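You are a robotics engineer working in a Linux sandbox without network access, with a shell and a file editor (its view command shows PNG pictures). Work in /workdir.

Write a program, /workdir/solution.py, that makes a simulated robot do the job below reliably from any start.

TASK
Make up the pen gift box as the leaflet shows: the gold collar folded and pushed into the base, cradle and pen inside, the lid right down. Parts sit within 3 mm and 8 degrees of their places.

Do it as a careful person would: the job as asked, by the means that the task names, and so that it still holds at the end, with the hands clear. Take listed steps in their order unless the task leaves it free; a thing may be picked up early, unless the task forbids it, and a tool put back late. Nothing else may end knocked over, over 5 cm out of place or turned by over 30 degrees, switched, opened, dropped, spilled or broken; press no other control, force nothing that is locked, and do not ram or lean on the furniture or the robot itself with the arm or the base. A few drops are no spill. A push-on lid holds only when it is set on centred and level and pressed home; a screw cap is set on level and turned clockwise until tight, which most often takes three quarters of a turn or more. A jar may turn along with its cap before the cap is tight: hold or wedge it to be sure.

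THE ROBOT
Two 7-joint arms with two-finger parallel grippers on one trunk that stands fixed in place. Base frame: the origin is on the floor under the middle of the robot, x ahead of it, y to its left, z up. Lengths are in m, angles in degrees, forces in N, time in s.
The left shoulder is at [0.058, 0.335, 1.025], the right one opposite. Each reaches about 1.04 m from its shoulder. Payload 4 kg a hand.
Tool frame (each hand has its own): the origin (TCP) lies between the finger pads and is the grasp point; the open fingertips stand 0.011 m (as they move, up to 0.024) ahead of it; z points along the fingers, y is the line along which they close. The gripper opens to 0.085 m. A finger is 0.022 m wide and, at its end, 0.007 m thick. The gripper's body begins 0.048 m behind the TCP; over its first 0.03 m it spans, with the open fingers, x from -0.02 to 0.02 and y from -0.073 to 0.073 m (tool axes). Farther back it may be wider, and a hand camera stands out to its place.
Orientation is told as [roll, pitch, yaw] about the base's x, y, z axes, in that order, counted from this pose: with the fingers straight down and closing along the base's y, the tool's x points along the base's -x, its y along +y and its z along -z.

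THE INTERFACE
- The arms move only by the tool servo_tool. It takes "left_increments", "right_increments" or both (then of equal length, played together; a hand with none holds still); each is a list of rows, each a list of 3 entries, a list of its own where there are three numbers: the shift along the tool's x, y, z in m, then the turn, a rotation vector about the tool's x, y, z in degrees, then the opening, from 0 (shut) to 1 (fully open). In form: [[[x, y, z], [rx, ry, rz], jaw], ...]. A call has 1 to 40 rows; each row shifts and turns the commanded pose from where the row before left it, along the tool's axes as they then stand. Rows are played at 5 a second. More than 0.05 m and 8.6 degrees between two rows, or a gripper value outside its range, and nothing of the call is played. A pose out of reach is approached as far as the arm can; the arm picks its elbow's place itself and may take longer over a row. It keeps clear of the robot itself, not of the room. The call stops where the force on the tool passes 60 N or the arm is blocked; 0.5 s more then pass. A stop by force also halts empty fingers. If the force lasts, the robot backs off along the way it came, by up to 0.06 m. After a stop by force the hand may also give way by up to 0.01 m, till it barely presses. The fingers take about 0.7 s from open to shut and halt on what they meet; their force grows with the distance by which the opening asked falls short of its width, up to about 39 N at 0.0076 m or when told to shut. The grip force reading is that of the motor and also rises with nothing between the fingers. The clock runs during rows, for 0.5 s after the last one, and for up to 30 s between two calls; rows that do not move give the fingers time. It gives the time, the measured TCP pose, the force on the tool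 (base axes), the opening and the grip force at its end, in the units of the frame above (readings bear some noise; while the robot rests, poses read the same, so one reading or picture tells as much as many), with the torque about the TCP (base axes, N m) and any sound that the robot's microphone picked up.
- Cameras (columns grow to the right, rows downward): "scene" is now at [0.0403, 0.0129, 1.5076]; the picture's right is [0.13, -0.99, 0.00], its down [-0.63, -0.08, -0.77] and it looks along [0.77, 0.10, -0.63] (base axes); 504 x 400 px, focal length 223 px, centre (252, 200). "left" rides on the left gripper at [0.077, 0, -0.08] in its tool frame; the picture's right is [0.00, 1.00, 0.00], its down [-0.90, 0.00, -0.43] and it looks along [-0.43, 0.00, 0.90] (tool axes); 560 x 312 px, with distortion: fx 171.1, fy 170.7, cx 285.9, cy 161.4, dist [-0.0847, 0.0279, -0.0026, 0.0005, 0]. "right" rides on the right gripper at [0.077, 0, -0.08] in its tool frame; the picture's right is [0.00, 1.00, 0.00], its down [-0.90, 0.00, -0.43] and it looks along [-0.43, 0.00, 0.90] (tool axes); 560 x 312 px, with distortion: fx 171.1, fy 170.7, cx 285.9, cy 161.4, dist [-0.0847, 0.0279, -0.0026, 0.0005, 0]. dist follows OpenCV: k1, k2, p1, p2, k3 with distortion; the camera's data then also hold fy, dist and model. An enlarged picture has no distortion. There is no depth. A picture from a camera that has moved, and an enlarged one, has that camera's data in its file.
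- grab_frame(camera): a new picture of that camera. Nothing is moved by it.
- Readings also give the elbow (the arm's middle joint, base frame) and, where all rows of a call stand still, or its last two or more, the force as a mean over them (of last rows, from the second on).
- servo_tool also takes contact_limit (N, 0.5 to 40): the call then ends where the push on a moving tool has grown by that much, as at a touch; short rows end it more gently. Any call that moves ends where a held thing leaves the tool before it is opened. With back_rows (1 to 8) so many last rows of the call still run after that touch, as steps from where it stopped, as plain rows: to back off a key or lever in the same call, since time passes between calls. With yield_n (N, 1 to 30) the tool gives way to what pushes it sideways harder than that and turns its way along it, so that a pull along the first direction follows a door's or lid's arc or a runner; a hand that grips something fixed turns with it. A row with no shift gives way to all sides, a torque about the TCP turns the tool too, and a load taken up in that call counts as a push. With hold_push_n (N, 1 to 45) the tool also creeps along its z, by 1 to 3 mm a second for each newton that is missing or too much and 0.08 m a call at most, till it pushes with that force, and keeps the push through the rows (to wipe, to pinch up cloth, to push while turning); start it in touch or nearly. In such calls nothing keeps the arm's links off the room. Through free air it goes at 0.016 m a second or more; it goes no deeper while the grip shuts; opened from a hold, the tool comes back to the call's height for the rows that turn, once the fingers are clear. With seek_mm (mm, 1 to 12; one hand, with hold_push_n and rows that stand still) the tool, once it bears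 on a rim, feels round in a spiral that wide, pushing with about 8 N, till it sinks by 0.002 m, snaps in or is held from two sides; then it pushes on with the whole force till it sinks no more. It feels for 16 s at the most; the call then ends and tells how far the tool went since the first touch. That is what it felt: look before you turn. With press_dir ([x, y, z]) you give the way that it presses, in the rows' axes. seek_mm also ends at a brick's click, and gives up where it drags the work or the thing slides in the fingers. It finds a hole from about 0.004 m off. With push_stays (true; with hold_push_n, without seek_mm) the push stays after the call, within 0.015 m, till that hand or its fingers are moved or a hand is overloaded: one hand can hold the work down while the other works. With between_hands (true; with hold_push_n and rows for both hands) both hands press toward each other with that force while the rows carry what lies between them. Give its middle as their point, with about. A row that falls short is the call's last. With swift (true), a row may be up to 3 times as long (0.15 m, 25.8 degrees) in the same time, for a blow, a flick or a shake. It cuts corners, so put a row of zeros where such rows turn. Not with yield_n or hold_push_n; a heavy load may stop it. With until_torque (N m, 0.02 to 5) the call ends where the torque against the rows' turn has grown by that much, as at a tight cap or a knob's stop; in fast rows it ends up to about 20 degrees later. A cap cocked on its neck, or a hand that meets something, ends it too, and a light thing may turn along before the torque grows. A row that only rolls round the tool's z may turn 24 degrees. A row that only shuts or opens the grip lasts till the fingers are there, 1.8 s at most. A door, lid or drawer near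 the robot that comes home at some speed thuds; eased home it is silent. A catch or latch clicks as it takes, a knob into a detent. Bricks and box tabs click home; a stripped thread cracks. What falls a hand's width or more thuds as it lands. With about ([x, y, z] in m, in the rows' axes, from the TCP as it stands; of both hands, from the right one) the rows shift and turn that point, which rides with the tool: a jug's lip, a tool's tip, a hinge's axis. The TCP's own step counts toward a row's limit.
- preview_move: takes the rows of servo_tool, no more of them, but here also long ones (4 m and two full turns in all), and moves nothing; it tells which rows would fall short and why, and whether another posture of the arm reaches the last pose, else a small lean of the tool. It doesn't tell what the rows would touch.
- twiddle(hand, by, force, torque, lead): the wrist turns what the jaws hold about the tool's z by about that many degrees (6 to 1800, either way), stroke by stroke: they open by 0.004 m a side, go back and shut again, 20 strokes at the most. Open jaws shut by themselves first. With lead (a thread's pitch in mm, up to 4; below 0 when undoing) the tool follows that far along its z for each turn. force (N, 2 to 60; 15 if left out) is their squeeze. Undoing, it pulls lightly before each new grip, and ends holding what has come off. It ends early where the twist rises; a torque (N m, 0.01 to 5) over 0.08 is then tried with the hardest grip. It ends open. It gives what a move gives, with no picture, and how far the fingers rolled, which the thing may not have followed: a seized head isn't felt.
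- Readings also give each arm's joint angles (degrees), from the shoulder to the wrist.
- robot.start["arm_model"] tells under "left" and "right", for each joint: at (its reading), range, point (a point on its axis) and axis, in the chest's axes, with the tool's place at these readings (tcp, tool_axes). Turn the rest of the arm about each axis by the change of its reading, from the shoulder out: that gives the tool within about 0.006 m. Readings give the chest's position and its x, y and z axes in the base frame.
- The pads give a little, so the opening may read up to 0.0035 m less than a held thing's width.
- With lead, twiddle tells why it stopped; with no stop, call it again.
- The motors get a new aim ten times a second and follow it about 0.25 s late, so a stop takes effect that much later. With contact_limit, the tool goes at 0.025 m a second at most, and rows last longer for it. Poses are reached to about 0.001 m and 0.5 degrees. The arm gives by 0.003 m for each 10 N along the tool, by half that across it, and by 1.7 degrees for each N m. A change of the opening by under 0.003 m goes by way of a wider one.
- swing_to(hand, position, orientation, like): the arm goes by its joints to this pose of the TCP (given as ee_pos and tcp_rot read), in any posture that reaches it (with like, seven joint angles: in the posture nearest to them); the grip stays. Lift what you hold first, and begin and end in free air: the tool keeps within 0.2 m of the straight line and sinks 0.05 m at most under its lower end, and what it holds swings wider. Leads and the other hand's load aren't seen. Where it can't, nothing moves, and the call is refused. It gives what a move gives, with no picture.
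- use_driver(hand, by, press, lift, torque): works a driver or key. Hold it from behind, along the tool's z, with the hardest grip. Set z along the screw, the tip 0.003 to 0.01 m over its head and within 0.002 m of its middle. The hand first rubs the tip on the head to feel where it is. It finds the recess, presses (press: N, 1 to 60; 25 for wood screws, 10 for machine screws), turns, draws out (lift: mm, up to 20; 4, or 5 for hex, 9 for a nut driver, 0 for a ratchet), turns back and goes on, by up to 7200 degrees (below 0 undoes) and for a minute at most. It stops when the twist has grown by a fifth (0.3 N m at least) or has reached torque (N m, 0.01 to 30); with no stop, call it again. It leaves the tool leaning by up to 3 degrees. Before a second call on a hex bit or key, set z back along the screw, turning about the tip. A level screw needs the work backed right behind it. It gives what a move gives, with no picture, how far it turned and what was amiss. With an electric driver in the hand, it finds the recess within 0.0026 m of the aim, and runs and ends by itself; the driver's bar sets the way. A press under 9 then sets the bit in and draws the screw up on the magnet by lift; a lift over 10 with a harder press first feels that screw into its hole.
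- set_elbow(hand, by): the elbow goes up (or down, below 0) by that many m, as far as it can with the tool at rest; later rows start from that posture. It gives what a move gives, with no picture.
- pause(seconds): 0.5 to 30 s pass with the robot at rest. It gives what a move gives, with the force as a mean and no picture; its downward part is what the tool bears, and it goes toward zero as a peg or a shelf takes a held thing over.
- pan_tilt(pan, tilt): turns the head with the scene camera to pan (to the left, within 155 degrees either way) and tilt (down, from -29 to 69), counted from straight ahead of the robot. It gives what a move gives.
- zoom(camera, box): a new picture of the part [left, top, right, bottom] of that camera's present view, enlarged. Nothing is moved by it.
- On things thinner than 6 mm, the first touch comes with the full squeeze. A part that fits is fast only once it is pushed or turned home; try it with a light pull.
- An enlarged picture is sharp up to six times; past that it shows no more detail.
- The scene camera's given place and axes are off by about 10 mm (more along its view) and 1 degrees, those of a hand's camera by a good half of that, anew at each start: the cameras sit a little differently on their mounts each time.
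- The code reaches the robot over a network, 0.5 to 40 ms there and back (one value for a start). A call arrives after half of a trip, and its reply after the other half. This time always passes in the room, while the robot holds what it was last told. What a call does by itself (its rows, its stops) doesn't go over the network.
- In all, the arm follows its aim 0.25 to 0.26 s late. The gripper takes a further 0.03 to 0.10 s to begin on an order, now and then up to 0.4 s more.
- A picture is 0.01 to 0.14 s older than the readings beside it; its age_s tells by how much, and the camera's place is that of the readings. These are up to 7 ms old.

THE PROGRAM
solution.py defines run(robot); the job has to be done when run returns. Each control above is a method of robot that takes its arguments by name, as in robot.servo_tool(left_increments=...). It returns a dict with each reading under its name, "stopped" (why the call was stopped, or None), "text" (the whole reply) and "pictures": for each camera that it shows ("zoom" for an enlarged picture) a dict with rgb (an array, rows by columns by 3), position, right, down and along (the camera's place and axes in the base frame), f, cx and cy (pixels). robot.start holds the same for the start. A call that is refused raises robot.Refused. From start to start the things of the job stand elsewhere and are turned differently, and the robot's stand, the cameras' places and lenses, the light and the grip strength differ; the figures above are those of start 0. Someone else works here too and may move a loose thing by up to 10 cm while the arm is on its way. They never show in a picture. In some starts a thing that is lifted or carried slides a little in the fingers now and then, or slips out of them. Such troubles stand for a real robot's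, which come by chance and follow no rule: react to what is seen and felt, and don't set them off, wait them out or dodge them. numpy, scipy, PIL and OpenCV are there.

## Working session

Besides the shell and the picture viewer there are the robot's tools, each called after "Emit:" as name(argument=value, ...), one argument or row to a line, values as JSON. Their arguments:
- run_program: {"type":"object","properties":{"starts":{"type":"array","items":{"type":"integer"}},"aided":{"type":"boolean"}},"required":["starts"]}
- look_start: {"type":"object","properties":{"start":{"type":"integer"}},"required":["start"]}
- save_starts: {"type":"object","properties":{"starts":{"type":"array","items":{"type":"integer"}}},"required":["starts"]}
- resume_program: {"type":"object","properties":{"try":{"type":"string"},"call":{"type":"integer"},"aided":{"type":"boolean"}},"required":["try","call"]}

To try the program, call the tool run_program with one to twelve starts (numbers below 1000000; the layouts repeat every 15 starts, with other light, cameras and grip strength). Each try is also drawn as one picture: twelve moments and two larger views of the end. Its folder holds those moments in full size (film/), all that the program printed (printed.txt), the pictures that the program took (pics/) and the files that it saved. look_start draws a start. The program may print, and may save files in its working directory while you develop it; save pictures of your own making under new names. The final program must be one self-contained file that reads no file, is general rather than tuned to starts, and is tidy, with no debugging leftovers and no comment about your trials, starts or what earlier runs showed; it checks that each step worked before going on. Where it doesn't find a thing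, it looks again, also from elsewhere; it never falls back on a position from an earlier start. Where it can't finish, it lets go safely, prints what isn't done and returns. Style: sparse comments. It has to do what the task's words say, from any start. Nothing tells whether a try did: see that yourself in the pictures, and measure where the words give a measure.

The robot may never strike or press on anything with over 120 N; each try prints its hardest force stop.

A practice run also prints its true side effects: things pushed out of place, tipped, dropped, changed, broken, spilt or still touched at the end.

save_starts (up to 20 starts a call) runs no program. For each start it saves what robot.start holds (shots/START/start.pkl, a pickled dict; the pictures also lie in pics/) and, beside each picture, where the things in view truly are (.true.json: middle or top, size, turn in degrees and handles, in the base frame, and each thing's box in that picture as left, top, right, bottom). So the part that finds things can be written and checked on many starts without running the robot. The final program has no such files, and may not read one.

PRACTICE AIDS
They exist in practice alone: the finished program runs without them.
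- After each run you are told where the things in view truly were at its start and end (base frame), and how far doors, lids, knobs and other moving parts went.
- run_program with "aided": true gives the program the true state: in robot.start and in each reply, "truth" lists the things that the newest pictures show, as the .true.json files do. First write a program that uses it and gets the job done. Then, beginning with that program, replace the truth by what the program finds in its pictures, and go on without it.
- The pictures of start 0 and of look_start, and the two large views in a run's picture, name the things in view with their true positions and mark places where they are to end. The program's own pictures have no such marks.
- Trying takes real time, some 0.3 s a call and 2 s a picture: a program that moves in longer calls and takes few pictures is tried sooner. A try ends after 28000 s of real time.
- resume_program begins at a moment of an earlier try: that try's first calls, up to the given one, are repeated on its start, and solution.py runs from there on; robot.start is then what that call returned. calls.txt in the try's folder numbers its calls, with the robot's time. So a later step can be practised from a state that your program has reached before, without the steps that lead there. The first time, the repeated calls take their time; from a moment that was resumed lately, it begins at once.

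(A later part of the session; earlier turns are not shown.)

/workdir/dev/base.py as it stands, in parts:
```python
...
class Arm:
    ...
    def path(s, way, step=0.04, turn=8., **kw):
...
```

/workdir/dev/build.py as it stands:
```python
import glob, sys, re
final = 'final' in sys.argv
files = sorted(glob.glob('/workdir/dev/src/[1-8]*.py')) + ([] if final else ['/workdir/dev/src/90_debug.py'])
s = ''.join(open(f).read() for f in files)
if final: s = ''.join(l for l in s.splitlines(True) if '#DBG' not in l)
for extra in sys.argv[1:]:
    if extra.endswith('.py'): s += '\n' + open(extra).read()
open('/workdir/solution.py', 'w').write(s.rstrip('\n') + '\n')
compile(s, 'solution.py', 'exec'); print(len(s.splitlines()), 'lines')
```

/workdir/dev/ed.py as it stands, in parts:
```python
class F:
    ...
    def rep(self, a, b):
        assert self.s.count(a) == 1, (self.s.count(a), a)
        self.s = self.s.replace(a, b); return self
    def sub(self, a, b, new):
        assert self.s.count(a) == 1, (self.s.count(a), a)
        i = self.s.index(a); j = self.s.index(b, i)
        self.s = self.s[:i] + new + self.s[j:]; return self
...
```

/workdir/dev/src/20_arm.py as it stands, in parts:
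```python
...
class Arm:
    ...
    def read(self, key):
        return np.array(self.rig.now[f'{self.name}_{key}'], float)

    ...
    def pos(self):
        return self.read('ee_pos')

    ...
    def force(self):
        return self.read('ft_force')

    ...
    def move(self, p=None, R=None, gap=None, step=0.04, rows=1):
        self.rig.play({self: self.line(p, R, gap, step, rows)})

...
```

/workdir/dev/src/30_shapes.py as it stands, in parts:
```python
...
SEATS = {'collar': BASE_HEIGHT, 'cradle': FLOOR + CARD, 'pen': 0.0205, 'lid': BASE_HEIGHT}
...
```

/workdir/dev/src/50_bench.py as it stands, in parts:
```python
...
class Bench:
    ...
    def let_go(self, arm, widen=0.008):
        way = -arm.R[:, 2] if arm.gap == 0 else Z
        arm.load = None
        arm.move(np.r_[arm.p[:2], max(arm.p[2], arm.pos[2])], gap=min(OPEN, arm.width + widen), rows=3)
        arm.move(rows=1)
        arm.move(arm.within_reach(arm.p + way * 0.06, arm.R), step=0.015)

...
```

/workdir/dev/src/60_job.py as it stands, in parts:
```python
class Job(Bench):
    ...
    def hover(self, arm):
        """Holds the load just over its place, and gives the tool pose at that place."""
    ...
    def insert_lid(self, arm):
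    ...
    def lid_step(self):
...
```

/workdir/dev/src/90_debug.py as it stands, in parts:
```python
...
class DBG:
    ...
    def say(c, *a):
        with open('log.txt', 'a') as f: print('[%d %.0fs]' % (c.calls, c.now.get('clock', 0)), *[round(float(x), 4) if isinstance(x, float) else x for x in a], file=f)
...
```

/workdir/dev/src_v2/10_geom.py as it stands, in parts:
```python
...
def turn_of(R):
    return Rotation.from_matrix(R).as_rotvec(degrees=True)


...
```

```bash
cd /workdir; cat dev/src/30_shapes.py dev/src/40_vision.py
```

```text
# Shapes are lists of convex parts (colour, corner points): x along the length, z up from the underside.
LENGTH, WIDTH, BASE_HEIGHT, LID_HEIGHT, BOARD = 0.172, 0.058, 0.024, 0.020, 0.0025
CARD, FLAP, HINGE_X, HINGE_Y, BLOCK_HEIGHT = 0.0015, 0.033, 0.0822, 0.0252, 0.012
CRADLE_LENGTH, CRADLE_WIDTH, CRADLE_HEIGHT, RIDGE, RIDGE_HEIGHT = 0.161, 0.047, 0.022, 0.018, 0.019
PEN_LENGTH, PEN_WIDTH = 0.1364, 0.012
FLOOR = 0.003
RIM = FLOOR + CARD / 2 + FLAP
SEATS = {'collar': BASE_HEIGHT, 'cradle': FLOOR + CARD, 'pen': 0.0205, 'lid': BASE_HEIGHT}
FLAP_WAYS = [Y, -Y, X, -X]


def block(x, y, z):
    """Corners of a block; each size is a range, or one length centred on zero."""
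    return np.array(list(product(*[s if isinstance(s, tuple) else (-s / 2, s / 2) for s in (x, y, z)])))


def flap_frame(k, bend):
    """Middle of a flap's crease, and its axes: outward over the flap, along the crease, its inner face."""
    out = FLAP_WAYS[k]
    axes = frame(Z * cos(bend) - out * sin(bend), out * cos(bend) + Z * sin(bend))
    return out * (HINGE_Y if k < 2 else HINGE_X) + Z * CARD / 2, axes


def collar_shape(bends):
    parts = [('card', block(2 * HINGE_X, 2 * HINGE_Y, (0, CARD)))]
    for k, bend in enumerate(bends):
        half, cut = (HINGE_X if k < 2 else HINGE_Y) - 0.0012, 0.003
        corners = [(0, half), (FLAP - cut, half), (FLAP, half - cut)]
        points = np.array([[a, b * s, c * CARD / 2] for a, b in corners for s in (1, -1) for c in (1, -1)])
        crease, axes = flap_frame(k, bend)
        parts.append(('card', crease + points @ axes.T))
    return parts


def base_shape(_):
    parts = [('green', block(LENGTH, WIDTH, (0, BOARD)))]
    for s in (1, -1):
        parts.append(('green', block(LENGTH, (s * (WIDTH / 2 - BOARD), s * WIDTH / 2), (0, BASE_HEIGHT))))
        parts.append(('green', block((s * (LENGTH / 2 - BOARD), s * LENGTH / 2), WIDTH, (0, BASE_HEIGHT))))
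    return parts


def box_shape(form):
    """The base with the collar in it; the form holds the four bends and how far the two long walls stand proud."""
    proud = [form[4:].mean(), *form[4:], form[4:].mean(), form[4:].mean()]
    return base_shape(()) + [(colour, points + Z * (FLOOR + lift)) for (colour, points), lift in zip(collar_shape(form[:4]), proud)]


def closed_shape(form):
    """The box with its lid on; the form holds how far the lid is off its place."""
    return [('lid', block(LENGTH, WIDTH, (0, BASE_HEIGHT))), ('lid', block(LENGTH, WIDTH, (0, LID_HEIGHT)) + Z * BASE_HEIGHT + form)]


def lid_shape(_):
    return [('lid', block(LENGTH, WIDTH, (0, LID_HEIGHT)))]


def cradle_shape(_):
    ends = [('black', block((s * 0.071, s * 0.076), RIDGE, (0, CRADLE_HEIGHT))) for s in (1, -1)]
    return [('black', block(CRADLE_LENGTH, CRADLE_WIDTH, (0, 0.002))), ('black', block(0.152, RIDGE, (0, RIDGE_HEIGHT)))] + ends


def pen_shape(form):
    """The form holds how much thicker the pen looks, which depends on what lies behind it."""
    rings = np.array([(PEN_LENGTH / 2, 0.003), (0.0625, 0.0045), (0.055, 0.0053), (0.04, 0.0058)]) + [0, form[0]]
    return [('pen', np.array([[s * x, r * cos(a), PEN_WIDTH / 2 + r * sin(a)]
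                              for x, r in rings for s in (1, -1) for a in range(0, 360, 30)]))]


def rest_shape(_):
    posts = [('wood', block((s * 0.032, s * 0.042), 0.028, (0, 0.01))) for s in (1, -1)]
    return [('wood', block(0.09, 0.04, (0, 0.004)))] + posts


def support_shape(_):
    return [('wood', block(0.14, 0.04, (0, BLOCK_HEIGHT)))]


def gripper_shape(gap):
    """The gripper in its tool frame, a little oversized."""
    inner, tip = gap / 2 - 0.001, fingertip(gap) + 0.0015
    parts = [block(0.07, 0.09, (-0.085, -0.068)), block(0.04, 0.05, (-0.07, -0.047))]
    for s in (1, -1):
        parts.append(block(0.025, (s * inner, s * (inner + 0.0095)), (tip - 0.042, tip)))
        parts.append(block(0.02, (s * inner, s * (inner + 0.016)), (tip - 0.044, tip - 0.006)))
        parts.append(np.r_[block(0.032, (s * inner, s * (inner + 0.017)), (tip - 0.05, tip - 0.039)),
                           block(0.032, (s * inner, s * (inner + 0.033)), (tip - 0.056, tip - 0.046)),
                           block(0.042, (s * 0.008, s * (0.068 + gap / 12)), (-0.085, -0.075))])
    return parts


def finger_points(gap):
    """Points on the fingers, in the tool frame, that may meet things beside the one they grip."""
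    profile = [(0.011, 0, 0), (0.011, 0.007, 0), (0.008, 0.014, 0.006), (0.008, 0.014, 0.022), (0.015, 0.017, 0.041), (0.015, 0.031, 0.048)]
    return np.array([[x * a, s * (gap / 2 + y), fingertip(gap) - back] for x, y, back in profile for a in (-1, 0, 1) for s in (1, -1)])


# grip: the width between the fingers; low: the fingertips' height over the underside; play: that of the form.
Kind = namedtuple('Kind', 'shape colours length width height grip low form play', defaults=(0, 0, (), ()))
KINDS = {
    'collar': Kind(collar_shape, ['gold'], 0.18, 0.11, CARD, 0.047, 0, [0] * 4, [3] * 4),
    'base': Kind(base_shape, ['green'], LENGTH, WIDTH, BASE_HEIGHT, WIDTH, 0.005),
    'box': Kind(box_shape, ['green', 'gold', 'black', 'red'], LENGTH, WIDTH, RIM, WIDTH, 0.005, [88.3] * 4 + [0] * 2, [0.8] * 4 + [0.0007] * 2),
    'closed': Kind(closed_shape, ['lid', 'gold'], LENGTH, WIDTH, BASE_HEIGHT + LID_HEIGHT, WIDTH, 0.005, [0] * 3, [0.003, 0.002, 0.003]),
    'lid': Kind(lid_shape, ['lid'], LENGTH, WIDTH, LID_HEIGHT, WIDTH, 0.004),
    'cradle': Kind(cradle_shape, ['black'], CRADLE_LENGTH, CRADLE_WIDTH, CRADLE_HEIGHT, RIDGE, 0.008),
    'pen': Kind(pen_shape, ['red'], PEN_LENGTH, PEN_WIDTH, PEN_WIDTH, PEN_WIDTH, -0.0005, [0], [0.0005]),
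    'rest': Kind(rest_shape, ['wood'], 0.09, 0.04, 0.008),
    'support': Kind(support_shape, ['wood'], 0.14, 0.04, BLOCK_HEIGHT),
}


class Thing:
    """A kind of thing at a pose. form holds the shape's own figures, such as the collar's bends."""

    def __init__(self, name, p, R, form=None):
        self.name, self.kind, self.p, self.R = name, KINDS[name], np.array(p, float), R
        self.form = np.array(self.kind.form if form is None else form, float)

    @property
    def yaw(self):
        return bearing(self.R[:, 0])

    @property
    def lean(self):
        return np.degrees(np.arccos(min(self.R[2, 2], 1.0)))

    def at(self, local):
        return self.p + np.asarray(local, float) @ self.R.T

    def parts(self):
        return [(colour, self.at(points)) for colour, points in self.kind.shape(self.form)]

    def points(self):
        return np.vstack([points for _, points in self.parts()])

    def spread(self, share=1.0):
        """Points all over the underside, or over a middle share of its length."""
        width = self.kind.width * (0.6 if self.name == 'collar' and min(self.form[:2]) > 40 else 1)
        return self.at([[x * self.kind.length / 2, y * width / 2, 0] for x in np.linspace(-share, share, 11) for y in (-1, 0, 1)])

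    def placed(self, p, R):
        return Thing(self.name, p, R, self.form)

    def nudged(self, by):
        """Shifted and turned along its own axes, and with its form changed by any further figures."""
        by = np.r_[by, np.zeros(6 + len(self.form))]
        return Thing(self.name, self.at(by[:3]), self.R @ spin(by[3:6]), self.form + by[6:6 + len(self.form)])

    def flap(self, k, bend=None):
        crease, axes = flap_frame(k, self.form[k] if bend is None else bend)
        return self.at(crease), self.R @ axes

    def facing(self, way):
        """The same thing, described with its x axis toward the way."""
        if self.R[:, 0] @ way >= 0:
            return self
        form = self.form.reshape(-1, 2)[:, ::-1].ravel() if self.name in ('collar', 'box') else self.form
        return Thing(self.name, self.p, self.R @ spin(180 * Z), form)

    def seen_from(self, p, R):
        return self.placed(R.T @ (self.p - p), R.T @ self.R)

    def carried_by(self, p, R):
        return self.placed(p + R @ self.p, R @ self.R)

    def squeezed(self, p, R):
        """The thing in the tool frame once the fingers at p, R have centred and squared it."""
        load, pads = self.seen_from(p, R), Z * (fingertip(self.kind.grip) - 0.008)
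        y = Y * np.sign(load.R[1, 1])
        x = unit(load.R[:, 0] * [1, 0, 1])
        axes = np.c_[x, y, np.cross(x, y)]
        return self.placed(pads - axes @ ((pads - load.p) @ load.R * [1, 0, 1]), axes)

    def hand_for(self, goal):
        """The tool pose that brings this thing, given in the tool frame, to the goal."""
        R = goal.R @ self.R.T
        return goal.p - R @ self.p, R

    def covers(self, point, margin=0.0):
        return all(np.abs((point - self.p) @ self.R)[:2] < np.array([self.kind.length, self.kind.width]) / 2 + margin)

    def clearance(self, points):
        """How far the nearest of the points stays beside or over the thing."""
        local = (points - self.p) @ self.R
        solids = [corners for _, corners in self.kind.shape(self.form)]
        if self.name in ('base', 'box'):
            solids = [np.vstack(solids)]
        return min(np.c_[local - corners.max(0), (corners.min(0) - local)[:, :2]].max(1).min() for corners in solids)


TONES = {'lid': 'green', 'wood': 'card'}
Solid = namedtuple('Solid', 'name tone planes')


def solids(name, parts):
    return [Solid(name, TONES.get(colour, colour), ConvexHull(points).equations) for colour, points in parts]


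class Camera:
    """What has been learnt about a camera: the table's colour in it, and how it sits off its given place."""

    def __init__(self, name):
        self.name, self.white, self.offset = name, None, np.zeros(6)


class View:
    """An undistorted picture, sorted into the colours of the parts, with the solids known to be about."""

    def __init__(self, camera, picture, about):
        self.camera, self.about = camera, about
        self.origin = np.array(picture['position'], float)
        self.axes = np.array([picture['right'], picture['down'], picture['along']], float).T
        self.f, self.centre = picture['f'], np.array([picture['cx'], picture['cy']]) - 0.5
        self.rgb = np.array(picture['rgb'], np.float32)
        self.size = np.array(self.rgb.shape[1::-1])
        if camera.white is None:
            bright = self.rgb.max(2)
            grey = (self.rgb.min(2) > 0.68 * bright) & (bright > 0.55 * np.percentile(bright, 90))
            camera.white = np.median(self.rgb[grey], 0)
        tone = np.log((cv2.GaussianBlur(self.rgb, (0, 0), 0.7) + 4) / (camera.white + 4))
        rg, gb, level = tone[..., 0] - tone[..., 1], tone[..., 1] - tone[..., 2], np.exp(tone.max(2))

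        def over(value, limit, soft=0.08):
            return np.clip(0.5 + (value - limit) / soft, 0, 1).astype(np.float32)

        self.maps = {
            'gold': over(gb, 0.40) * over(rg, 0.05) * over(-rg, -0.55),
            'card': over(gb, 0.22) * over(rg, 0.04) * over(-rg, -0.55),
            'wood': over(rg, 0.12) * over(-rg, -0.36) * over(gb, 0.15) * over(-gb, -0.42),
            'green': over(-rg, 0.15),
            'black': over(-level, -0.55) * over(rg - gb, 0.04, 0.06) * over(-rg, -0.2),
            'red': over(rg, 0.5),
            'table': over(-np.hypot(rg, gb), -0.1) * over(level, 0.52),
        }
        self.maps['pen'] = np.maximum(self.maps['red'], self.maps['gold'])
        self.maps['lid'] = cv2.morphologyEx(self.maps['green'], cv2.MORPH_CLOSE, np.ones((5, 5)))

    def pose(self, extra=0.0):
        offset = self.camera.offset + extra
        return self.origin + self.axes @ offset[:3], self.axes @ spin(offset[3:])

    def project(self, points, extra=0.0):
        origin, axes = self.pose(extra)
        local = (points - origin) @ axes
        return local[..., :2] / np.maximum(local[..., 2:], 0.01) * self.f + self.centre

    def rays(self, pixels, extra=0.0):
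        origin, axes = self.pose(extra)
        return origin, np.c_[(pixels - self.centre) / self.f, np.ones(len(pixels))] @ axes.T

    def shows(self, pixels, margin=0.0):
        return np.all((pixels >= margin) & (pixels <= self.size - 1 - margin), axis=-1)

    def sample(self, image, pixels):
        return cv2.remap(image, pixels.astype(np.float32), None, cv2.INTER_LINEAR, borderMode=cv2.BORDER_REPLICATE)

    def others(self, name):
        return [solid for solid in self.about if solid.name != name]

    def first_hit(self, among, pixels, extra=0.0):
        """Which of the solids shows at each pixel (-1 for none), and how squarely it is seen there."""
        origin, rays = self.rays(pixels, extra)
        nearest, depth, facing = np.full(len(rays), -1), np.full(len(rays), np.inf), np.ones(len(rays))
        for k, (_, _, planes) in enumerate(among):
            slope, height = rays @ planes[:, :3].T, planes[:, :3] @ origin + planes[:, 3]
            with np.errstate(divide='ignore', invalid='ignore'):
                t = -height / slope
            entries = np.where(slope < 0, t, -np.inf)
            enter, leave = entries.max(1), np.where(slope > 0, t, np.inf).min(1)
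            hit = (enter < leave) & (enter > 0) & (enter < depth)
            nearest[hit], depth[hit], facing[hit] = k, enter[hit], -slope[hit, entries[hit].argmax(1)]
        return nearest, facing

    def hidden(self, pixels):
        """Whether pixels lie outside the picture or on the robot."""
        robot = [solid for solid in self.about if solid.name == 'robot']
        return ~self.shows(pixels) | (self.first_hit(robot, pixels.reshape(-1, 2))[0] >= 0).reshape(pixels.shape[:-1])


def outline(view, name, parts, extra):
    """Points on the visible colour borders: corner indices, share between them, outward normal, part and pixel; and their colours."""
    first, rows = 0, []
    for k, (_, points) in enumerate(parts):
        pixels = np.clip(view.project(points, extra), -3000, 3000)
        a = cv2.convexHull(pixels.astype(np.float32), returnPoints=False).ravel()
        b = np.roll(a, -1)
        edge = pixels[b] - pixels[a]
        length = np.linalg.norm(edge, axis=1) + 1e-9
        along = np.arange(1.0, length.sum(), 3.5)
        i = np.searchsorted(np.cumsum(length), along)
        t = 1 - (np.cumsum(length)[i] - along) / length[i]
        normal = edge[i, ::-1] * [1, -1] / length[i, None]
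        rows.append(np.c_[first + a[i], first + b[i], t, normal, np.full(len(i), k), pixels[a[i]] + t[:, None] * edge[i]])
        first += len(points)
    rows = np.vstack(rows)
    rows = rows[view.shows(rows[:, 6:], 4)]
    normal, part, pixels = rows[:, 3:5], rows[:, 5].astype(int), rows[:, 6:]
    everything = solids(name, parts) + view.others(name)
    tones = np.array([solid.tone for solid in everything] + ['table'])
    probes = np.vstack([pixels + off * normal for off in (-0.3, -2.0, -4.0, -6.5, 0.5, 2.5)])
    hits, facing = (found.reshape(6, -1) for found in view.first_hit(everything, probes, extra))
    own, inside, outside = tones[part], tones[hits[2:4]], tones[hits[4:]]
    broad = (tones[hits[1]] == own) & ((inside == own) | (inside == 'table')).all(0)
    glancing = (own == 'green') & (facing[0] < 0.17)
    visible = (hits[0] == part) & broad & ~glancing & ((outside != own) & (outside != 'robot')).all(0)
    colours = np.where((own == 'pen') & (outside == 'card').any(0), 'red', np.array([colour for colour, _ in parts])[part])
    return rows[visible], colours[visible]


def borders(view, colour, pixels, normal, reach):
    """How far along each normal the colour really ends (nan where it does not)."""
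    steps = np.arange(-reach - 4, reach + 4.1, 0.5)
    lines = pixels[:, None] + steps[:, None] * normal[:, None]
    share = np.cumsum(view.sample(view.maps[colour], lines), 1)
    middle = np.arange(8, len(steps) - 8)
    drop = (share[:, middle - 1] - share[:, middle - 6] - share[:, middle + 5] + share[:, middle]) / 5
    drop[~view.shows(lines[:, middle], 2)] = 0
    best = np.argmax(drop - 0.25 * np.abs(steps[middle]) / reach, 1)
    each = np.arange(len(pixels))
    near = middle[best][:, None] + np.arange(-6, 7)
    rgb = view.sample(view.rgb, lines)[each[:, None], near]
    beyond = rgb[:, -3:].mean(1) + 1
    contrast = rgb[:, :3].mean(1) - beyond
    if colour == 'card':  # its cut edges are lit brightly, so only the hue tells where it ends
        contrast -= beyond * ((contrast * beyond).sum(1) / (beyond * beyond).sum(1))[:, None]
    level = np.einsum('nsc,nc->ns', rgb, contrast)
    fall = np.maximum(level[:, :-2] - level[:, 2:], 0)
    fall = np.maximum(fall - 0.4 * fall.max(1, keepdims=True), 0) + 1e-9
    where = (fall * steps[near][:, 1:-1]).sum(1) / fall.sum(1)
    return np.where((drop[each, best] > 0.55) & (np.linalg.norm(contrast, axis=1) > 12), where, np.nan)


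def fit(views, thing, play, reach=0.012, cameras=()):
    """Fits a thing's outline to views, within its play (m, degrees), along with the offsets of some cameras.

    The result carries match, the share of its outline that was found.
    """
    n = len(play)
    mount = {True: [0.012] * 3 + [1.2] * 3, False: [0.007] * 3 + [0.8] * 3}
    play = np.maximum(np.concatenate([play] + [mount[camera.name == 'scene'] for camera in cameras]), 1e-9)
    theta = np.zeros(len(play))

    def extra(view, theta):
        return theta[n:].reshape(-1, 6)[cameras.index(view.camera)] if view.camera in cameras else 0.0

    def shape(theta):
        return thing.nudged(theta[:n]).parts()

    def corners(theta):
        points = np.vstack([points for _, points in shape(theta)])
        return [view.project(points, extra(view, theta)) for view in views]

    def across(marks, pixels):
        return np.concatenate([np.einsum('nc,nc->n', uv[m[:, 0].astype(int)] * (1 - m[:, 2:3]) + uv[m[:, 1].astype(int)] * m[:, 2:3], m[:, 3:5])
                               for m, uv in zip(marks, pixels)])

    for share in (1.0, 0.7, 0.4, 0.15, 0.0, 0.0):
        parts, marks, gaps, spans = shape(theta), [], [], []
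        for view in views:
            span = int(np.clip(share * reach * view.f / np.linalg.norm(thing.p - view.origin), 3, 60))
            m, colours = outline(view, thing.name, parts, extra(view, theta))
            gap = np.full(len(m), np.nan)
            for colour in set(colours):
                own = colours == colour
                gap[own] = borders(view, colour, m[own, 6:], m[own, 3:5], span)
            marks.append(m)
            gaps.append(gap)
            spans.append(np.full(len(m), span))
        gap, span = np.concatenate(gaps), np.concatenate(spans)
        seen, counts = np.isfinite(gap), [len(m) for m in marks]
        trust = np.repeat([0.25 if len(views) == 1 or view.camera.name != 'scene' else 0.08 for view in views], counts)
        start = across(marks, corners(theta))
        goal = start + np.nan_to_num(gap)
        J = np.array([(across(marks, corners(theta + 1e-3 * step)) - start) / 1e-3 for step in np.diag(play)]).T
        change = np.zeros(len(play))
        for scale in (0.8, 0.5, 0.3, 0.2, 0.2):
            miss = goal - start - J @ change
            weight = trust * seen / (1 + (miss / (scale * span)) ** 2) ** 2
            H = J.T @ (weight[:, None] * J) + np.eye(len(play))
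            change += np.linalg.solve(H, J.T @ (weight * miss) - theta / play - change)
        theta += change * play
    result = thing.nudged(theta[:n])
    slack = [(0.0014 if view.camera.name == 'scene' else 0.0007) * view.f / np.linalg.norm(thing.p - view.origin) for view in views]
    hits = seen & (np.abs(goal - across(marks, corners(theta))) < np.repeat(np.maximum(slack, 1.3), counts))
    result.matches = [part.sum() / max(len(part), 15) for part in np.split(hits, np.cumsum(counts)[:-1])]
    result.match = hits.sum() / max(len(hits), 30)
    result.offsets = [camera.offset + more for camera, more in zip(cameras, theta[n:].reshape(-1, 6))]
    result.dbg = (marks, gaps, hits, thing, play[:n], reach)  #DBG
    return result


def best_of(things):
    return max(things, key=lambda thing: thing.match, default=None)


def level_grid(middle, half, cell):
    x, y = (np.arange(-h, h, cell) for h in half)
    return np.stack(np.broadcast_arrays(middle[0] + x[:, None], middle[1] + y, middle[2]), -1)


def sightings(view, colours, length, width, grid, allowed=True, count=3):
    """The places and yaws on a level grid where a rectangle of these colours stands out best."""
    cell = grid[0, 1, 1] - grid[0, 0, 1]
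    image = np.clip(sum(view.maps[colour] for colour in colours), 0, 1)
    pixels = view.project(grid)
    plan = np.where(~view.hidden(pixels) & allowed, view.sample(image, pixels), 0.25).astype(np.float32)
    reach = int((np.hypot(length, width) / 2 + 0.025) / cell)
    offsets = np.moveaxis(np.mgrid[-reach:reach + 1, -reach:reach + 1], 0, -1) * cell
    yaws, scores = np.arange(0, 180, 6), []
    for yaw in yaws:
        beyond = (np.abs(offsets @ spin(yaw * Z)[:2, :2]) - [length / 2, width / 2]).max(-1)
        inside, ring = beyond < 0, (beyond > 0.003) & (beyond < 0.018)
        kernel = inside / inside.sum() - 0.8 * ring / ring.sum()
        scores.append(cv2.filter2D(plan, -1, kernel.astype(np.float32), borderType=cv2.BORDER_REPLICATE))
    scores = np.array(scores)
    best, found = scores.max(0), []
    while len(found) < count and best.max() > 0.3:
        i, j = np.unravel_index(best.argmax(), best.shape)
        yaw = yaws[scores[:, i, j].argmax()]
        found.append((grid[i, j].copy(), yaw))
        best[(np.abs((grid - grid[i, j]) @ spin(yaw * Z))[..., :2] < [length * 0.7, width / 2 + 0.012]).all(-1)] = 0
    return found


def top_fits(view, thing):
    """Tells the green things apart by their tops: the base is plain, the lid printed, the box lined with gold."""
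    low, high = {'base': (0.8, 1), 'lid': (0.2, 0.8), 'closed': (0.2, 0.8), 'box': (0, 0.15)}.get(thing.name, (0, 1))
    pixels = view.project(thing.at(level_grid([0, 0, thing.kind.height], (0.06, 0.012), 0.002))).reshape(-1, 2)
    own = solids(thing.name, thing.parts())
    seen = view.shows(pixels) & (view.first_hit(own + view.others(thing.name), pixels)[0] < len(own))
    return seen.mean() < 0.5 or low <= view.sample(view.maps['green'], pixels[None, seen]).mean() <= high + 1e-6
```

```bash
cd /workdir; ls; ls start0/pics; ls -d */ | head -50; cat dev/sum.py; python3 dev/sum.py 036 'lid|poised' 400 | head -120
```

```text
dev
pics
runs
shots
solution.py
start0
tile.py
000_left.json
000_left.png
000_right.json
000_right.png
000_scene.json
000_scene.png
dev/
pics/
runs/
shots/
start0/
import sys, glob, re
pat = sys.argv[2] if len(sys.argv) > 2 else 'SETBACK|MOVED|STOP|NOTE|DONE lid'
for d in sorted(glob.glob(f'/workdir/runs/{sys.argv[1]}*'), key=lambda d: (d.split('_start')[0], int(d.split('start')[1]))):
    print('--', d.split('/')[-1])
    try: L = [l for l in open(d+'/log.txt') if re.search(pat, l)]
    except OSError: continue
    for l in L[:int(sys.argv[3]) if len(sys.argv) > 3 else 12]: print('  ', l.rstrip()[:200])
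-- 036_start30
   [39 65s] DONE measuring the table base[0.802, 0.118, 0.752] y177.0 t0 collar[0.627, 0.102, 0.753] y-102.0 t0 cradle[0.744, 0.383, 0.751] y143.0 t0 pen[0.565, -0.086, 0.746] y129.0 t0 lid[0.849, -0.25,
   [41 67s] #6 lid  scene [ 848.7 -249.5  740. ] tilt [-0.  0.]  m [0.73] err [-0.3  0.5  0. ] yaw -0.3
   [191 280s] DONE collar base[0.747, -0.046, 0.752] y91.0 t0 collar[0.746, -0.046, 0.744] y-89.0 t0 cradle[0.744, 0.383, 0.751] y143.0 t0 pen[0.565, -0.086, 0.746] y129.0 t0 lid[0.849, -0.25, 0.75] y36.
   [259 366s] poised cradle [-1. -1. 46.] yaw -1 tilt 1
   [273 384s] DONE cradle base[0.709, -0.001, 0.752] y89.0 t0 collar[0.709, -0.001, 0.744] y-91.0 t0 cradle[0.709, -0.001, 0.755] y89.0 t0 pen[0.565, -0.086, 0.746] y129.0 t0 lid[0.849, -0.25, 0.75] y36.
   [306 420s] poised pen [ 1.  1. 31.] yaw 0 tilt 2
   [322 436s] DONE pen base[0.709, -0.001, 0.752] y89.0 t0 collar[0.709, -0.001, 0.744] y-91.0 t0 cradle[0.709, -0.001, 0.755] y89.0 t0 pen[0.709, 0.0, 0.767] y89.0 t3 lid[0.849, -0.25, 0.75] y36.0 t0
   [322 436s] ===== lid
   [329 449s] #53 lid  right [ 849.4 -250.5  739.9] tilt [0. 0.]  m [0.95] err [ 0.4 -0.5 -0.1] yaw 0.0
   [332 451s] #54 lid  right [ 849.2 -250.3  739.9] tilt [ 0. -0.]  m [0.95 0.81] err [ 0.2 -0.3 -0.1] yaw 0.0
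   [332 451s] grip lid 2.0073 gap 0.072 tilt 25.0 at [-5.41  0.   25.69] None
   [339 461s] grasp right lid width 0.0581 force 26.3 [ 0.5  0.  -0.3] [ 0.56 -1.18  0.28]
   [342 463s] #55 lid held right [ 851.5 -249.2  798.9] tilt [ 0.4 -0.1]  m [0.97] err [ 0.4 -0.2 -1.1] yaw -0.0 t0
   [343 466s] SLIDE pen box lid [-1.9 -0.2 16.5] -> [-4.4  0.3 22.5] tilt 2 z 0.804 w 0.0581 lid_step>insert_lid>hover>travel
   [346 467s] #56 lid held right [711.3  -3.  794.1] tilt [1.9 0. ]  m [0.98 0.99] err [ 0.3 -0.3  0.1] yaw -0.3 t2
   [350 469s] #57 lid held right [710.6  -2.8 787.9] tilt [0.2 0.1]  m [0.99 0.98] err [ 0.7  0.2 -1.1] yaw -0.1 t0
   [355 474s] poised lid [-0.  1. 48.] yaw 0 tilt 0
   [362 481s] lid push [2.31 0.94 8.38] [ 0.5 -1.2 13.3] [-0.13 -0.36  0.  ]
   [364 482s] #58 lid held right [711.6   0.8 773.9] tilt [ 0.3 -1.2]  m [0.99] err [ 0.4 -0.3 -1.1] yaw 0.4 t2
   [369 486s] #59 lid held right [709.   -0.2 798.4] tilt [ 0.  -0.2]  m [0.99 0.98] err [-0.  -0.2 -0.6] yaw 0.4 t1
   [373 488s] #60 lid held right [708.6  -0.6 787.3] tilt [0.  0.2]  m [0.99 0.98] err [ 0.6  0.4 -0.7] yaw 0.4 t1
   [378 494s] poised lid [-2.  2. 48.] yaw 0 tilt 1
   [379 497s] MOVED gold card collar [0.71, 0.0, 0.744] -91.0 -> [0.713, 0.001, 0.752] -91.0 tilt 1 hand 0.06 _run_code>lid_step>insert_lid>lower
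   [379 497s] MOVED velvet pen cradle [0.71, -0.001, 0.755] 89.0 -> [0.714, 0.0, 0.763] 89.0 tilt 1 hand 0.05 _run_code>lid_step>insert_lid>lower
   [379 497s] MOVED lacquer pen [0.71, 0.001, 0.767] 89.0 -> [0.713, 0.002, 0.775] 89.0 tilt 6 hand 0.04 _run_code>lid_step>insert_lid>lower
   [389 505s] lid push [ 1.25  1.2  -1.35] [-0.7  0.3 13.6] [-0.05  0.4   0.04]
   [395 517s] lid press -0.0003 [-1.  -0.6  8.8] [-0.12  0.17  0.  ]
   [403 524s] DONE lid base[0.71, 0.001, 0.752] y89.0 t0 collar[0.71, 0.001, 0.744] y-90.0 t0 cradle[0.711, 0.001, 0.755] y89.0 t0 pen[0.711, 0.002, 0.767] y89.0 t8 lid[0.71, 0.0, 0.774] y90.0 t0
-- 036_start31
   [39 65s] DONE measuring the table base[0.817, 0.106, 0.752] y122.0 t0 collar[0.658, 0.16, 0.753] y-80.0 t0 cradle[0.771, 0.315, 0.751] y-175.0 t0 pen[0.764, -0.237, 0.746] y-12.0 t0 lid[0.715, -0.032,
   [41 67s] #6 lid  scene [717.4 -32.2 739.9] tilt [-0. -0.]  m [0.71] err [ 2.4 -0.2 -0.1] yaw 0.5
   [45 78s] #11 lid  left [715.8 -32.3 739.8] tilt [-0.  0.]  m [0.93] err [ 0.8 -0.3 -0.2] yaw 0.5
   [190 270s] DONE collar base[0.573, -0.076, 0.752] y90.0 t0 collar[0.573, -0.075, 0.744] y-90.0 t0 cradle[0.771, 0.315, 0.751] y-175.0 t0 pen[0.764, -0.237, 0.746] y-12.0 t0 lid[0.715, -0.032, 0.75] y1
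   [222 312s] poised cradle [-0.  1. 46.] yaw 1 tilt 1
   [236 329s] DONE cradle base[0.573, -0.074, 0.752] y90.0 t0 collar[0.573, -0.074, 0.744] y-90.0 t0 cradle[0.573, -0.075, 0.755] y90.0 t0 pen[0.764, -0.237, 0.746] y-12.0 t0 lid[0.715, -0.032, 0.75] y17
   [269 367s] poised pen [ 1.  0. 33.] yaw 0 tilt 1
   [286 385s] DONE pen base[0.572, -0.075, 0.752] y89.0 t0 collar[0.572, -0.074, 0.744] y-91.0 t0 cradle[0.572, -0.075, 0.755] y90.0 t0 pen[0.572, -0.076, 0.767] y90.0 t11 lid[0.715, -0.032, 0.75] y177.0
   [286 385s] ===== lid
   [294 401s] #48 lid  left [715.6 -31.8 739.8] tilt [ 0. -0.]  m [0.99] err [ 0.6  0.2 -0.2] yaw 0.5
   [297 403s] #49 lid  left [715.5 -32.1 739.5] tilt [0. 0.]  m [0.98 0.98] err [ 0.5 -0.1 -0.5] yaw 0.5
   [297 403s] grip lid 1.5904 gap 0.072 tilt 15.0 at [-3.31  0.   25.01] None
   [304 412s] grasp left lid width 0.0578 force 24.7 [-0.9 -1.  -0.2] [ 0.67 -0.17  1.06]
   [307 414s] #50 lid held left [715.1 -31.5 796.9] tilt [0.1 0.3]  m [0.98] err [ 0.1 -0.5 -1.1] yaw 0.6 t0
   [311 419s] #51 lid held left [574.  -74.4 802.3] tilt [-0.9 -0.1]  m [0.79 0.99] err [-0.   0.5 -0.7] yaw -0.2 t0
   [315 421s] #52 lid held left [572.4 -74.6 790.4] tilt [-0.5 -0.2]  m [0.79 0.98] err [-0.5  0.3 -0.6] yaw -0.2 t0
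   [317 424s] poised lid [-0.  1. 48.] yaw 1 tilt 1
   [323 431s] lid push [ 0.66 -0.62 -0.97] [-2.3  2.9 13.8] [ 0.15  0.12 -0.01]
   [335 452s] lid press -0.001 [-1.9 -0.7 13.8] [-0.05  0.06 -0.02]
   [336 453s] STOP stopped in row 3 (right hand): the held thing left the tool; the commanded pose is now the measured one _run_code>lid_step>rise>move
   [344 460s] DONE lid base[0.573, -0.075, 0.752] y90.0 t0 collar[0.573, -0.075, 0.744] y-90.0 t0 cradle[0.573, -0.076, 0.755] y91.0 t0 pen[0.573, -0.076, 0.767] y91.0 t11 lid[0.573, -0.075, 0.774] y90.0
-- 036_start32
   [38 64s] DONE measuring the table base[0.856, 0.149, 0.752] y171.0 t0 collar[0.664, 0.11, 0.753] y-88.0 t0 cradle[0.762, 0.315, 0.751] y-126.0 t0 pen[0.657, -0.12, 0.746] y-118.0 t0 lid[0.848, -0.008,
   [40 66s] #6 lid  scene [847.5  -9.6 740. ] tilt [-0.  0.]  m [0.91] err [-0.5 -1.6  0. ] yaw 0.1
   [44 76s] #9 lid  left [847.9  -6.4 739.9] tilt [0. 0.]  m [0.98] err [-0.1  1.6 -0.1] yaw 0.1
   [240 327s] DONE collar base[0.637, -0.301, 0.752] y90.0 t0 collar[0.636, -0.301, 0.744] y-90.0 t0 cradle[0.762, 0.315, 0.751] y-126.0 t0 pen[0.657, -0.12, 0.746] y-118.0 t0 lid[0.848, -0.008, 0.75] y4
   [307 415s] poised cradle [-1.  1. 47.] yaw 0 tilt 0
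   [321 432s] DONE cradle base[0.608, 0.014, 0.752] y90.0 t0 collar[0.608, 0.014, 0.744] y-90.0 t0 cradle[0.608, 0.015, 0.755] y90.0 t0 pen[0.657, -0.12, 0.746] y-118.0 t0 lid[0.848, -0.008, 0.75] y45.0 
   [353 468s] poised pen [-1. -0. 31.] yaw 0 tilt 2
   [370 486s] DONE pen base[0.608, 0.014, 0.752] y90.0 t0 collar[0.608, 0.014, 0.744] y-90.0 t0 cradle[0.608, 0.015, 0.755] y90.0 t0 pen[0.608, 0.015, 0.767] y-90.0 t18 lid[0.848, -0.008, 0.75] y45.0 t0
   [370 486s] ===== lid
   [377 500s] #60 lid  right [847.5  -7.4 740. ] tilt [-0.  0.]  m [1.] err [-0.5  0.6  0. ] yaw -0.0
   [380 502s] #61 lid  right [847.6  -7.5 740. ] tilt [-0.  0.]  m [1.   0.92] err [-0.4  0.5 -0. ] yaw 0.1
   [380 502s] grip lid 2.3704 gap 0.072 tilt 35.0 at [-7.34 -0.   25.71] None
   [387 511s] grasp right lid width 0.058 force 32.7 [ 0.7 -0.5  0.7] [0.27 0.32 0.43]
   [390 514s] #62 lid held right [846.9  -7.7 799.8] tilt [ 0.2 -0.1]  m [0.99] err [-0.1  0.3 -0.2] yaw 0.1 t0
   [394 517s] #63 lid held right [608.5  14.5 799.9] tilt [ 0.6 -0.3]  m [0.81 0.99] err [-0.5 -0.6 -0.1] yaw -0.4 t0
   [398 520s] #64 lid held right [608.1  15.7 787.6] tilt [ 0.  -0.4]  m [0.88 0.99] err [ 0.  -0.3 -0.4] yaw -0.3 t1
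   [403 525s] poised lid [ 0. -0. 47.] yaw 0 tilt 1
   [409 532s] lid push [ 0.1   1.09 -0.61] [-1.3 -1.4 14. ] [0.12 0.22 0.05]
   [423 555s] lid press -0.001 [-1.3  1.7 12.9] [0.15 0.06 0.  ]
   [424 556s] STOP stopped in row 3 (left hand): the held thing left the tool; the commanded pose is now the measured one _run_code>lid_step>rise>move
   [432 563s] DONE lid base[0.608, 0.016, 0.752] y90.0 t0 collar[0.608, 0.015, 0.744] y-90.0 t0 cradle[0.608, 0.016, 0.755] y89.0 t0 pen[0.608, 0.017, 0.767] y-91.0 t15 lid[0.608, 0.016, 0.774] y90.0 t0
-- 036_start33
   [38 64s] DONE measuring the table base[0.832, 0.013, 0.752] y120.0 t0 collar[0.684, -0.04, 0.753] y-106.0 t0 cradle[0.768, 0.297, 0.751] y122.0 t0 pen[0.568, -0.2, 0.751] y-85.0 t0 lid[0.787, -0.297, 
   [40 66s] #6 lid  scene [ 790.1 -296.4  739.9] tilt [0. 0.]  m [0.74] err [ 3.1  0.6 -0.1] yaw -0.1
   [187 274s] DONE collar base[0.591, 0.059, 0.752] y74.0 t0 collar[0.591, 0.06, 0.744] y-106.0 t0 cradle[0.768, 0.297, 0.751] y122.0 t0 pen[0.568, -0.2, 0.751] y-85.0 t0 lid[0.787, -0.297, 0.75] y130.0 
   [220 313s] poised cradle [ 0.5 -1.9 47. ] yaw 1 tilt 0
   [235 332s] DONE cradle base[0.592, 0.058, 0.752] y75.0 t0 collar[0.592, 0.059, 0.744] y-105.0 t0 cradle[0.592, 0.058, 0.755] y75.0 t0 pen[0.568, -0.2, 0.751] y-85.0 t0 lid[0.787, -0.297, 0.75] y130.0 
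   [270 373s] poised pen [-0.3  1.  33. ] yaw 0 tilt 9
   [284 388s] DONE pen base[0.592, 0.058, 0.752] y75.0 t0 collar[0.592, 0.059, 0.744] y-105.0 t0 cradle[0.592, 0.058, 0.755] y75.0 t0 pen[0.592, 0.058, 0.767] y-105.0 t11 lid[0.787, -0.297, 0.75] y130.0 
   [284 388s] ===== lid
   [292 402s] #51 lid  right [ 785.6 -297.4  739.9] tilt [-0.  0.]  m [0.78] err [-1.4 -0.4 -0.1] yaw 0.4
   [295 404s] #52 lid  right [ 785.8 -297.2  739.8] tilt [0. 0.]  m [0.82 0.99] err [-1.2 -0.2 -0.2] yaw 0.3
   [295 404s] grip lid 1.7211 gap 0.072 tilt 15.0 at [ 3.31 -0.   25.01] None
   [300 412s] grasp right lid width 0.0581 force 30.6 [-0.6 -0.5 -0.8] [-0.5  -0.37  0.52]
   [303 414s] #53 lid held right [ 787.  -298.3  798.2] tilt [-0.1  0.1]  m [0.99] err [-0.9 -0.3 -0.8] yaw 0.7 t0
   [304 418s] SLIDE pen box lid [ 0.  -0.7 15.6] -> [-1.   0.3 19.5] tilt 1 z 0.807 w 0.0581 lid_step>insert_lid>hover>travel
   [307 419s] #54 lid held right [591.1  56.5 796.7] tilt [-0.2 -0.4]  m [0.98 0.99] err [ 0.1 -0.5 -1.3] yaw 0.9 t0
   [311 422s] #55 lid held right [590.8  56.8 788.6] tilt [-0.3 -0.4]  m [0.99 0.99] err [ 0.8 -0.3 -1.4] yaw 0.9 t0
   [313 424s] poised lid [ 0.3 -1.  48. ] yaw 0 tilt 0
   [319 431s] lid push [ 0.76 -0.24  9.65] [-2.2 -1.2 12.9] [-0.19  0.24 -0.03]
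   [321 432s] #56 lid held right [591.3  56.1 768.1] tilt [3.1 0.3]  m [1.] err [ 0.4 -0.4  0.1] yaw 0.6 t3
   [322 433s] MOVED gold card collar [0.592, 0.057, 0.744] -105.0 -> [0.592, 0.056, 0.781] -105.0 tilt 1 hand 0.09 _run_code>lid_step>insert_lid>move
   [322 433s] MOVED velvet pen cradle [0.592, 0.056, 0.755] 75.0 -> [0.592, 0.056, 0.793] 75.0 tilt 1 hand 0.08 _run_code>lid_step>insert_lid>move
   [322 433s] MOVED lacquer pen [0.592, 0.056, 0.767] -105.0 -> [0.592, 0.056, 0.804] -105.0 tilt 11 hand 0.07 _run_code>lid_step>insert_lid>move
   [326 438s] MOVED gold card collar [0.592, 0.059, 0.776] -105.0 -> [0.592, -0.201, 0.792] -105.0 tilt 3 hand 0.27 lid_step>insert_lid>hover>travel
   [326 438s] MOVED velvet pen cradle [0.592, 0.058, 0.787] 75.0 -> [0.592, -0.202, 0.803] 75.0 tilt 3 hand 0.27 lid_step>insert_lid>hover>travel
   [326 438s] MOVED lacquer pen [0.592, 0.057, 0.799] -105.0 -> [0.592, -0.202, 0.815] -105.0 tilt 12 hand 0.27 lid_step>insert_lid>hover>travel
   [330 442s] SETBACK the box is not where it was at work:1719 > lid_step:1661 > insert_lid:1647 > hover:1284 > measure_box:1199 > measure:1192 > sight:900
   [341 468s] ===== lid
   [343 469s] #60 lid  scene [590.5  56.1 739.9] tilt [ 0. -0.]  m [1.] err [-196.5  354.1  -17.1] yaw -54.2
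   [343 469s] #61 lid  scene [ 806.4 -307.   739.9] tilt [ 0. -0.]  m [0.57] err [ 19.4  -9.  -17.1] yaw -0.4
   [343 469s] spot lid [673.   150.   739.94] 90.0 score 0.02
   [346 476s] #62 lid  left [579.8  64.1 772.9] tilt [ 0.7 -0.6]  m 0 err [-207.3  362.    15.9] yaw -54.3
   [347 476s] #63 lid  left [586.7  57.5 750.9] tilt [-7.2 -1.4]  m 0 err [-200.1  356.7   -6.2] yaw -57.3
   [347 476s] SETBACK the lid is not where it was at work:1719 > lid_step:1659 > prepare:1235 > shift:1175 > approach:1035 > sight:900
   [348 481s] ===== lid
   [350 482s] #65 lid  scene [590.4  56.  739.9] tilt [ 0. -0.]  m [1.] err [-196.6  354.   -17.1] yaw -54.3
   [350 482s] #66 lid  scene [ 805.8 -307.8  739.9] tilt [-0. -0.]  m [0.57] err [ 18.8  -9.8 -17.1] yaw 1.6
   [350 482s] spot lid [673.   150.   739.94] 90.0 score 0.02
   [353 489s] #67 lid  left [587.5  57.9 750.9] tilt [-9.5 -1. ]  m 0 err [-199.1  357.5   -6.2] yaw -58.4
   [354 489s] #68 lid  left [586.8  58.2 750.7] tilt [-4.5  0.1]  m 0 err [-200.   357.    -6.3] yaw -56.0
   [354 489s] SETBACK the lid is not where it was at work:1719 > lid_step:1659 > prepare:1235 > shift:1175 > approach:1035 > sight:900
   [355 494s] ===== lid
   [357 495s] #70 lid  scene [590.4  56.  739.9] tilt [ 0. -0.]  m [1.] err [-196.6  354.   -17.1] yaw -54.3
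   [357 495s] #71 lid  scene [ 806.3 -307.5  739.9] tilt [-0. -0.]  m [0.59] err [ 19.3  -9.5 -17.1] yaw 1.3
   [357 495s] spot lid [673.   150.   739.94] 90.0 score 0.02
   [360 502s] #72 lid  left [580.   64.3 772.9] tilt [ 0.8 -0.5]  m 0 err [-207.1  362.2   15.9] yaw -54.2
   [361 502s] #73 lid  left [587.2  58.5 750.7] tilt [-4.4 -1.3]  m 0 err [-199.8  357.3   -6.3] yaw -56.0Traceback (most recent call last):
  File "/workdir/dev/sum.py", line 7, in <module>
    for l in L[:int(sys.argv[3]) if len(sys.argv) > 3 else 12]: print('  ', l.rstrip()[:200])
                                                                ~~~~~^^^^^^^^^^^^^^^^^^^^^^^^
BrokenPipeError: [Errno 32] Broken pipe
```

View /workdir/start0/pics/000_scene.png

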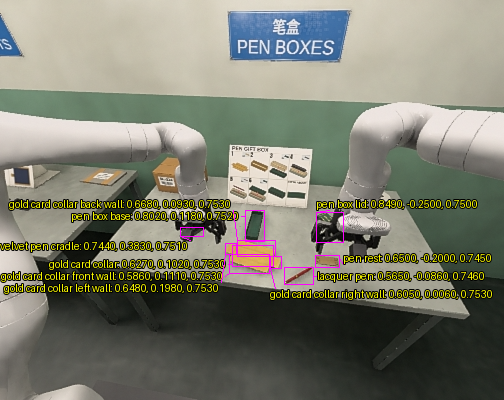

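```bash
cd /workdir; cat > /tmp/e.py <<'EOF'
import sys; sys.path.insert(0,'/workdir')
from dev.ed import F
with F('20') as f:
    f.rep('''    def settle(self, tolerance''', '''    def ease_down(self, p, R, force):
        """Goes down to p in short steps that make up for the arm's own error, unless that takes the force; gives how far over p it ends."""
        free = self.force[2]
        for _ in range(30):
            over = self.pos[2] - p[2]
            DBG.say('ease', (self.pos - p) * 1e3, turn_of(self.axes @ R.T), self.force, self.read('torque'))  #DBG
            if over < 0.0005 or self.force[2] - free > force:
                break
            self.p, self.R = np.r_[self.pos[:2], self.p[2]], self.axes
            self.move(np.r_[p[:2], self.p[2] - min(over, 0.002)], R)
        return over

    def settle(self, tolerance''')
with F('60') as f:
    f.rep('''        arm.move(p + Z * (top + 0.004 - SEATS[name]), R, rows=2)
        arm.settle(0.0005, 4)
''', '''        arm.ease_down(p + Z * (top + 0.003 - SEATS[name]), R, 3)
''')
    f.sub('    def insert_lid(self, arm):', '    def lid_step(self):', '''    def insert_lid(self, arm):
        # A lid that has begun to go on is never lifted again: it would draw the collar out.
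        p, R = self.hover(arm)
        short = arm.ease_down(p, R, 22)
        DBG.say('lid push', short, arm.force, arm.read('torque'))  #DBG
        self.let_go(arm)

''')
EOF
python3 /tmp/e.py; cat dev/ed.py; grep -n "def insert_lid" -A12 dev/src/60_job.py; python3 dev/build.py
```

```text
class F:
    def __init__(self, name):
        import glob
        self.path = glob.glob(f'/workdir/dev/src/{name}*.py')[0]; self.s = open(self.path).read()
    def rep(self, a, b):
        assert self.s.count(a) == 1, (self.s.count(a), a)
        self.s = self.s.replace(a, b); return self
    def sub(self, a, b, new):
        assert self.s.count(a) == 1, (self.s.count(a), a)
        i = self.s.index(a); j = self.s.index(b, i)
        self.s = self.s[:i] + new + self.s[j:]; return self
    def __enter__(self): return self
    def __exit__(self, kind, *a):
        if kind is None: open(self.path, 'w').write(self.s)
509:    def insert_lid(self, arm):
510-        # A lid that has begun to go on is never lifted again: it would draw the collar out.
511-        p, R = self.hover(arm)
512-        short = arm.ease_down(p, R, 22)
513-        DBG.say('lid push', short, arm.force, arm.read('torque'))  #DBG
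514-        self.let_go(arm)
515-
516-    def lid_step(self):
517-        self.prepare('lid')
518-        if self.box == 'box':
519-            self.insert_lid(self.fetch('lid'))
520-            box = self.things['box']
521-            self.box, self.packed = 'closed', []
1821 lines
```

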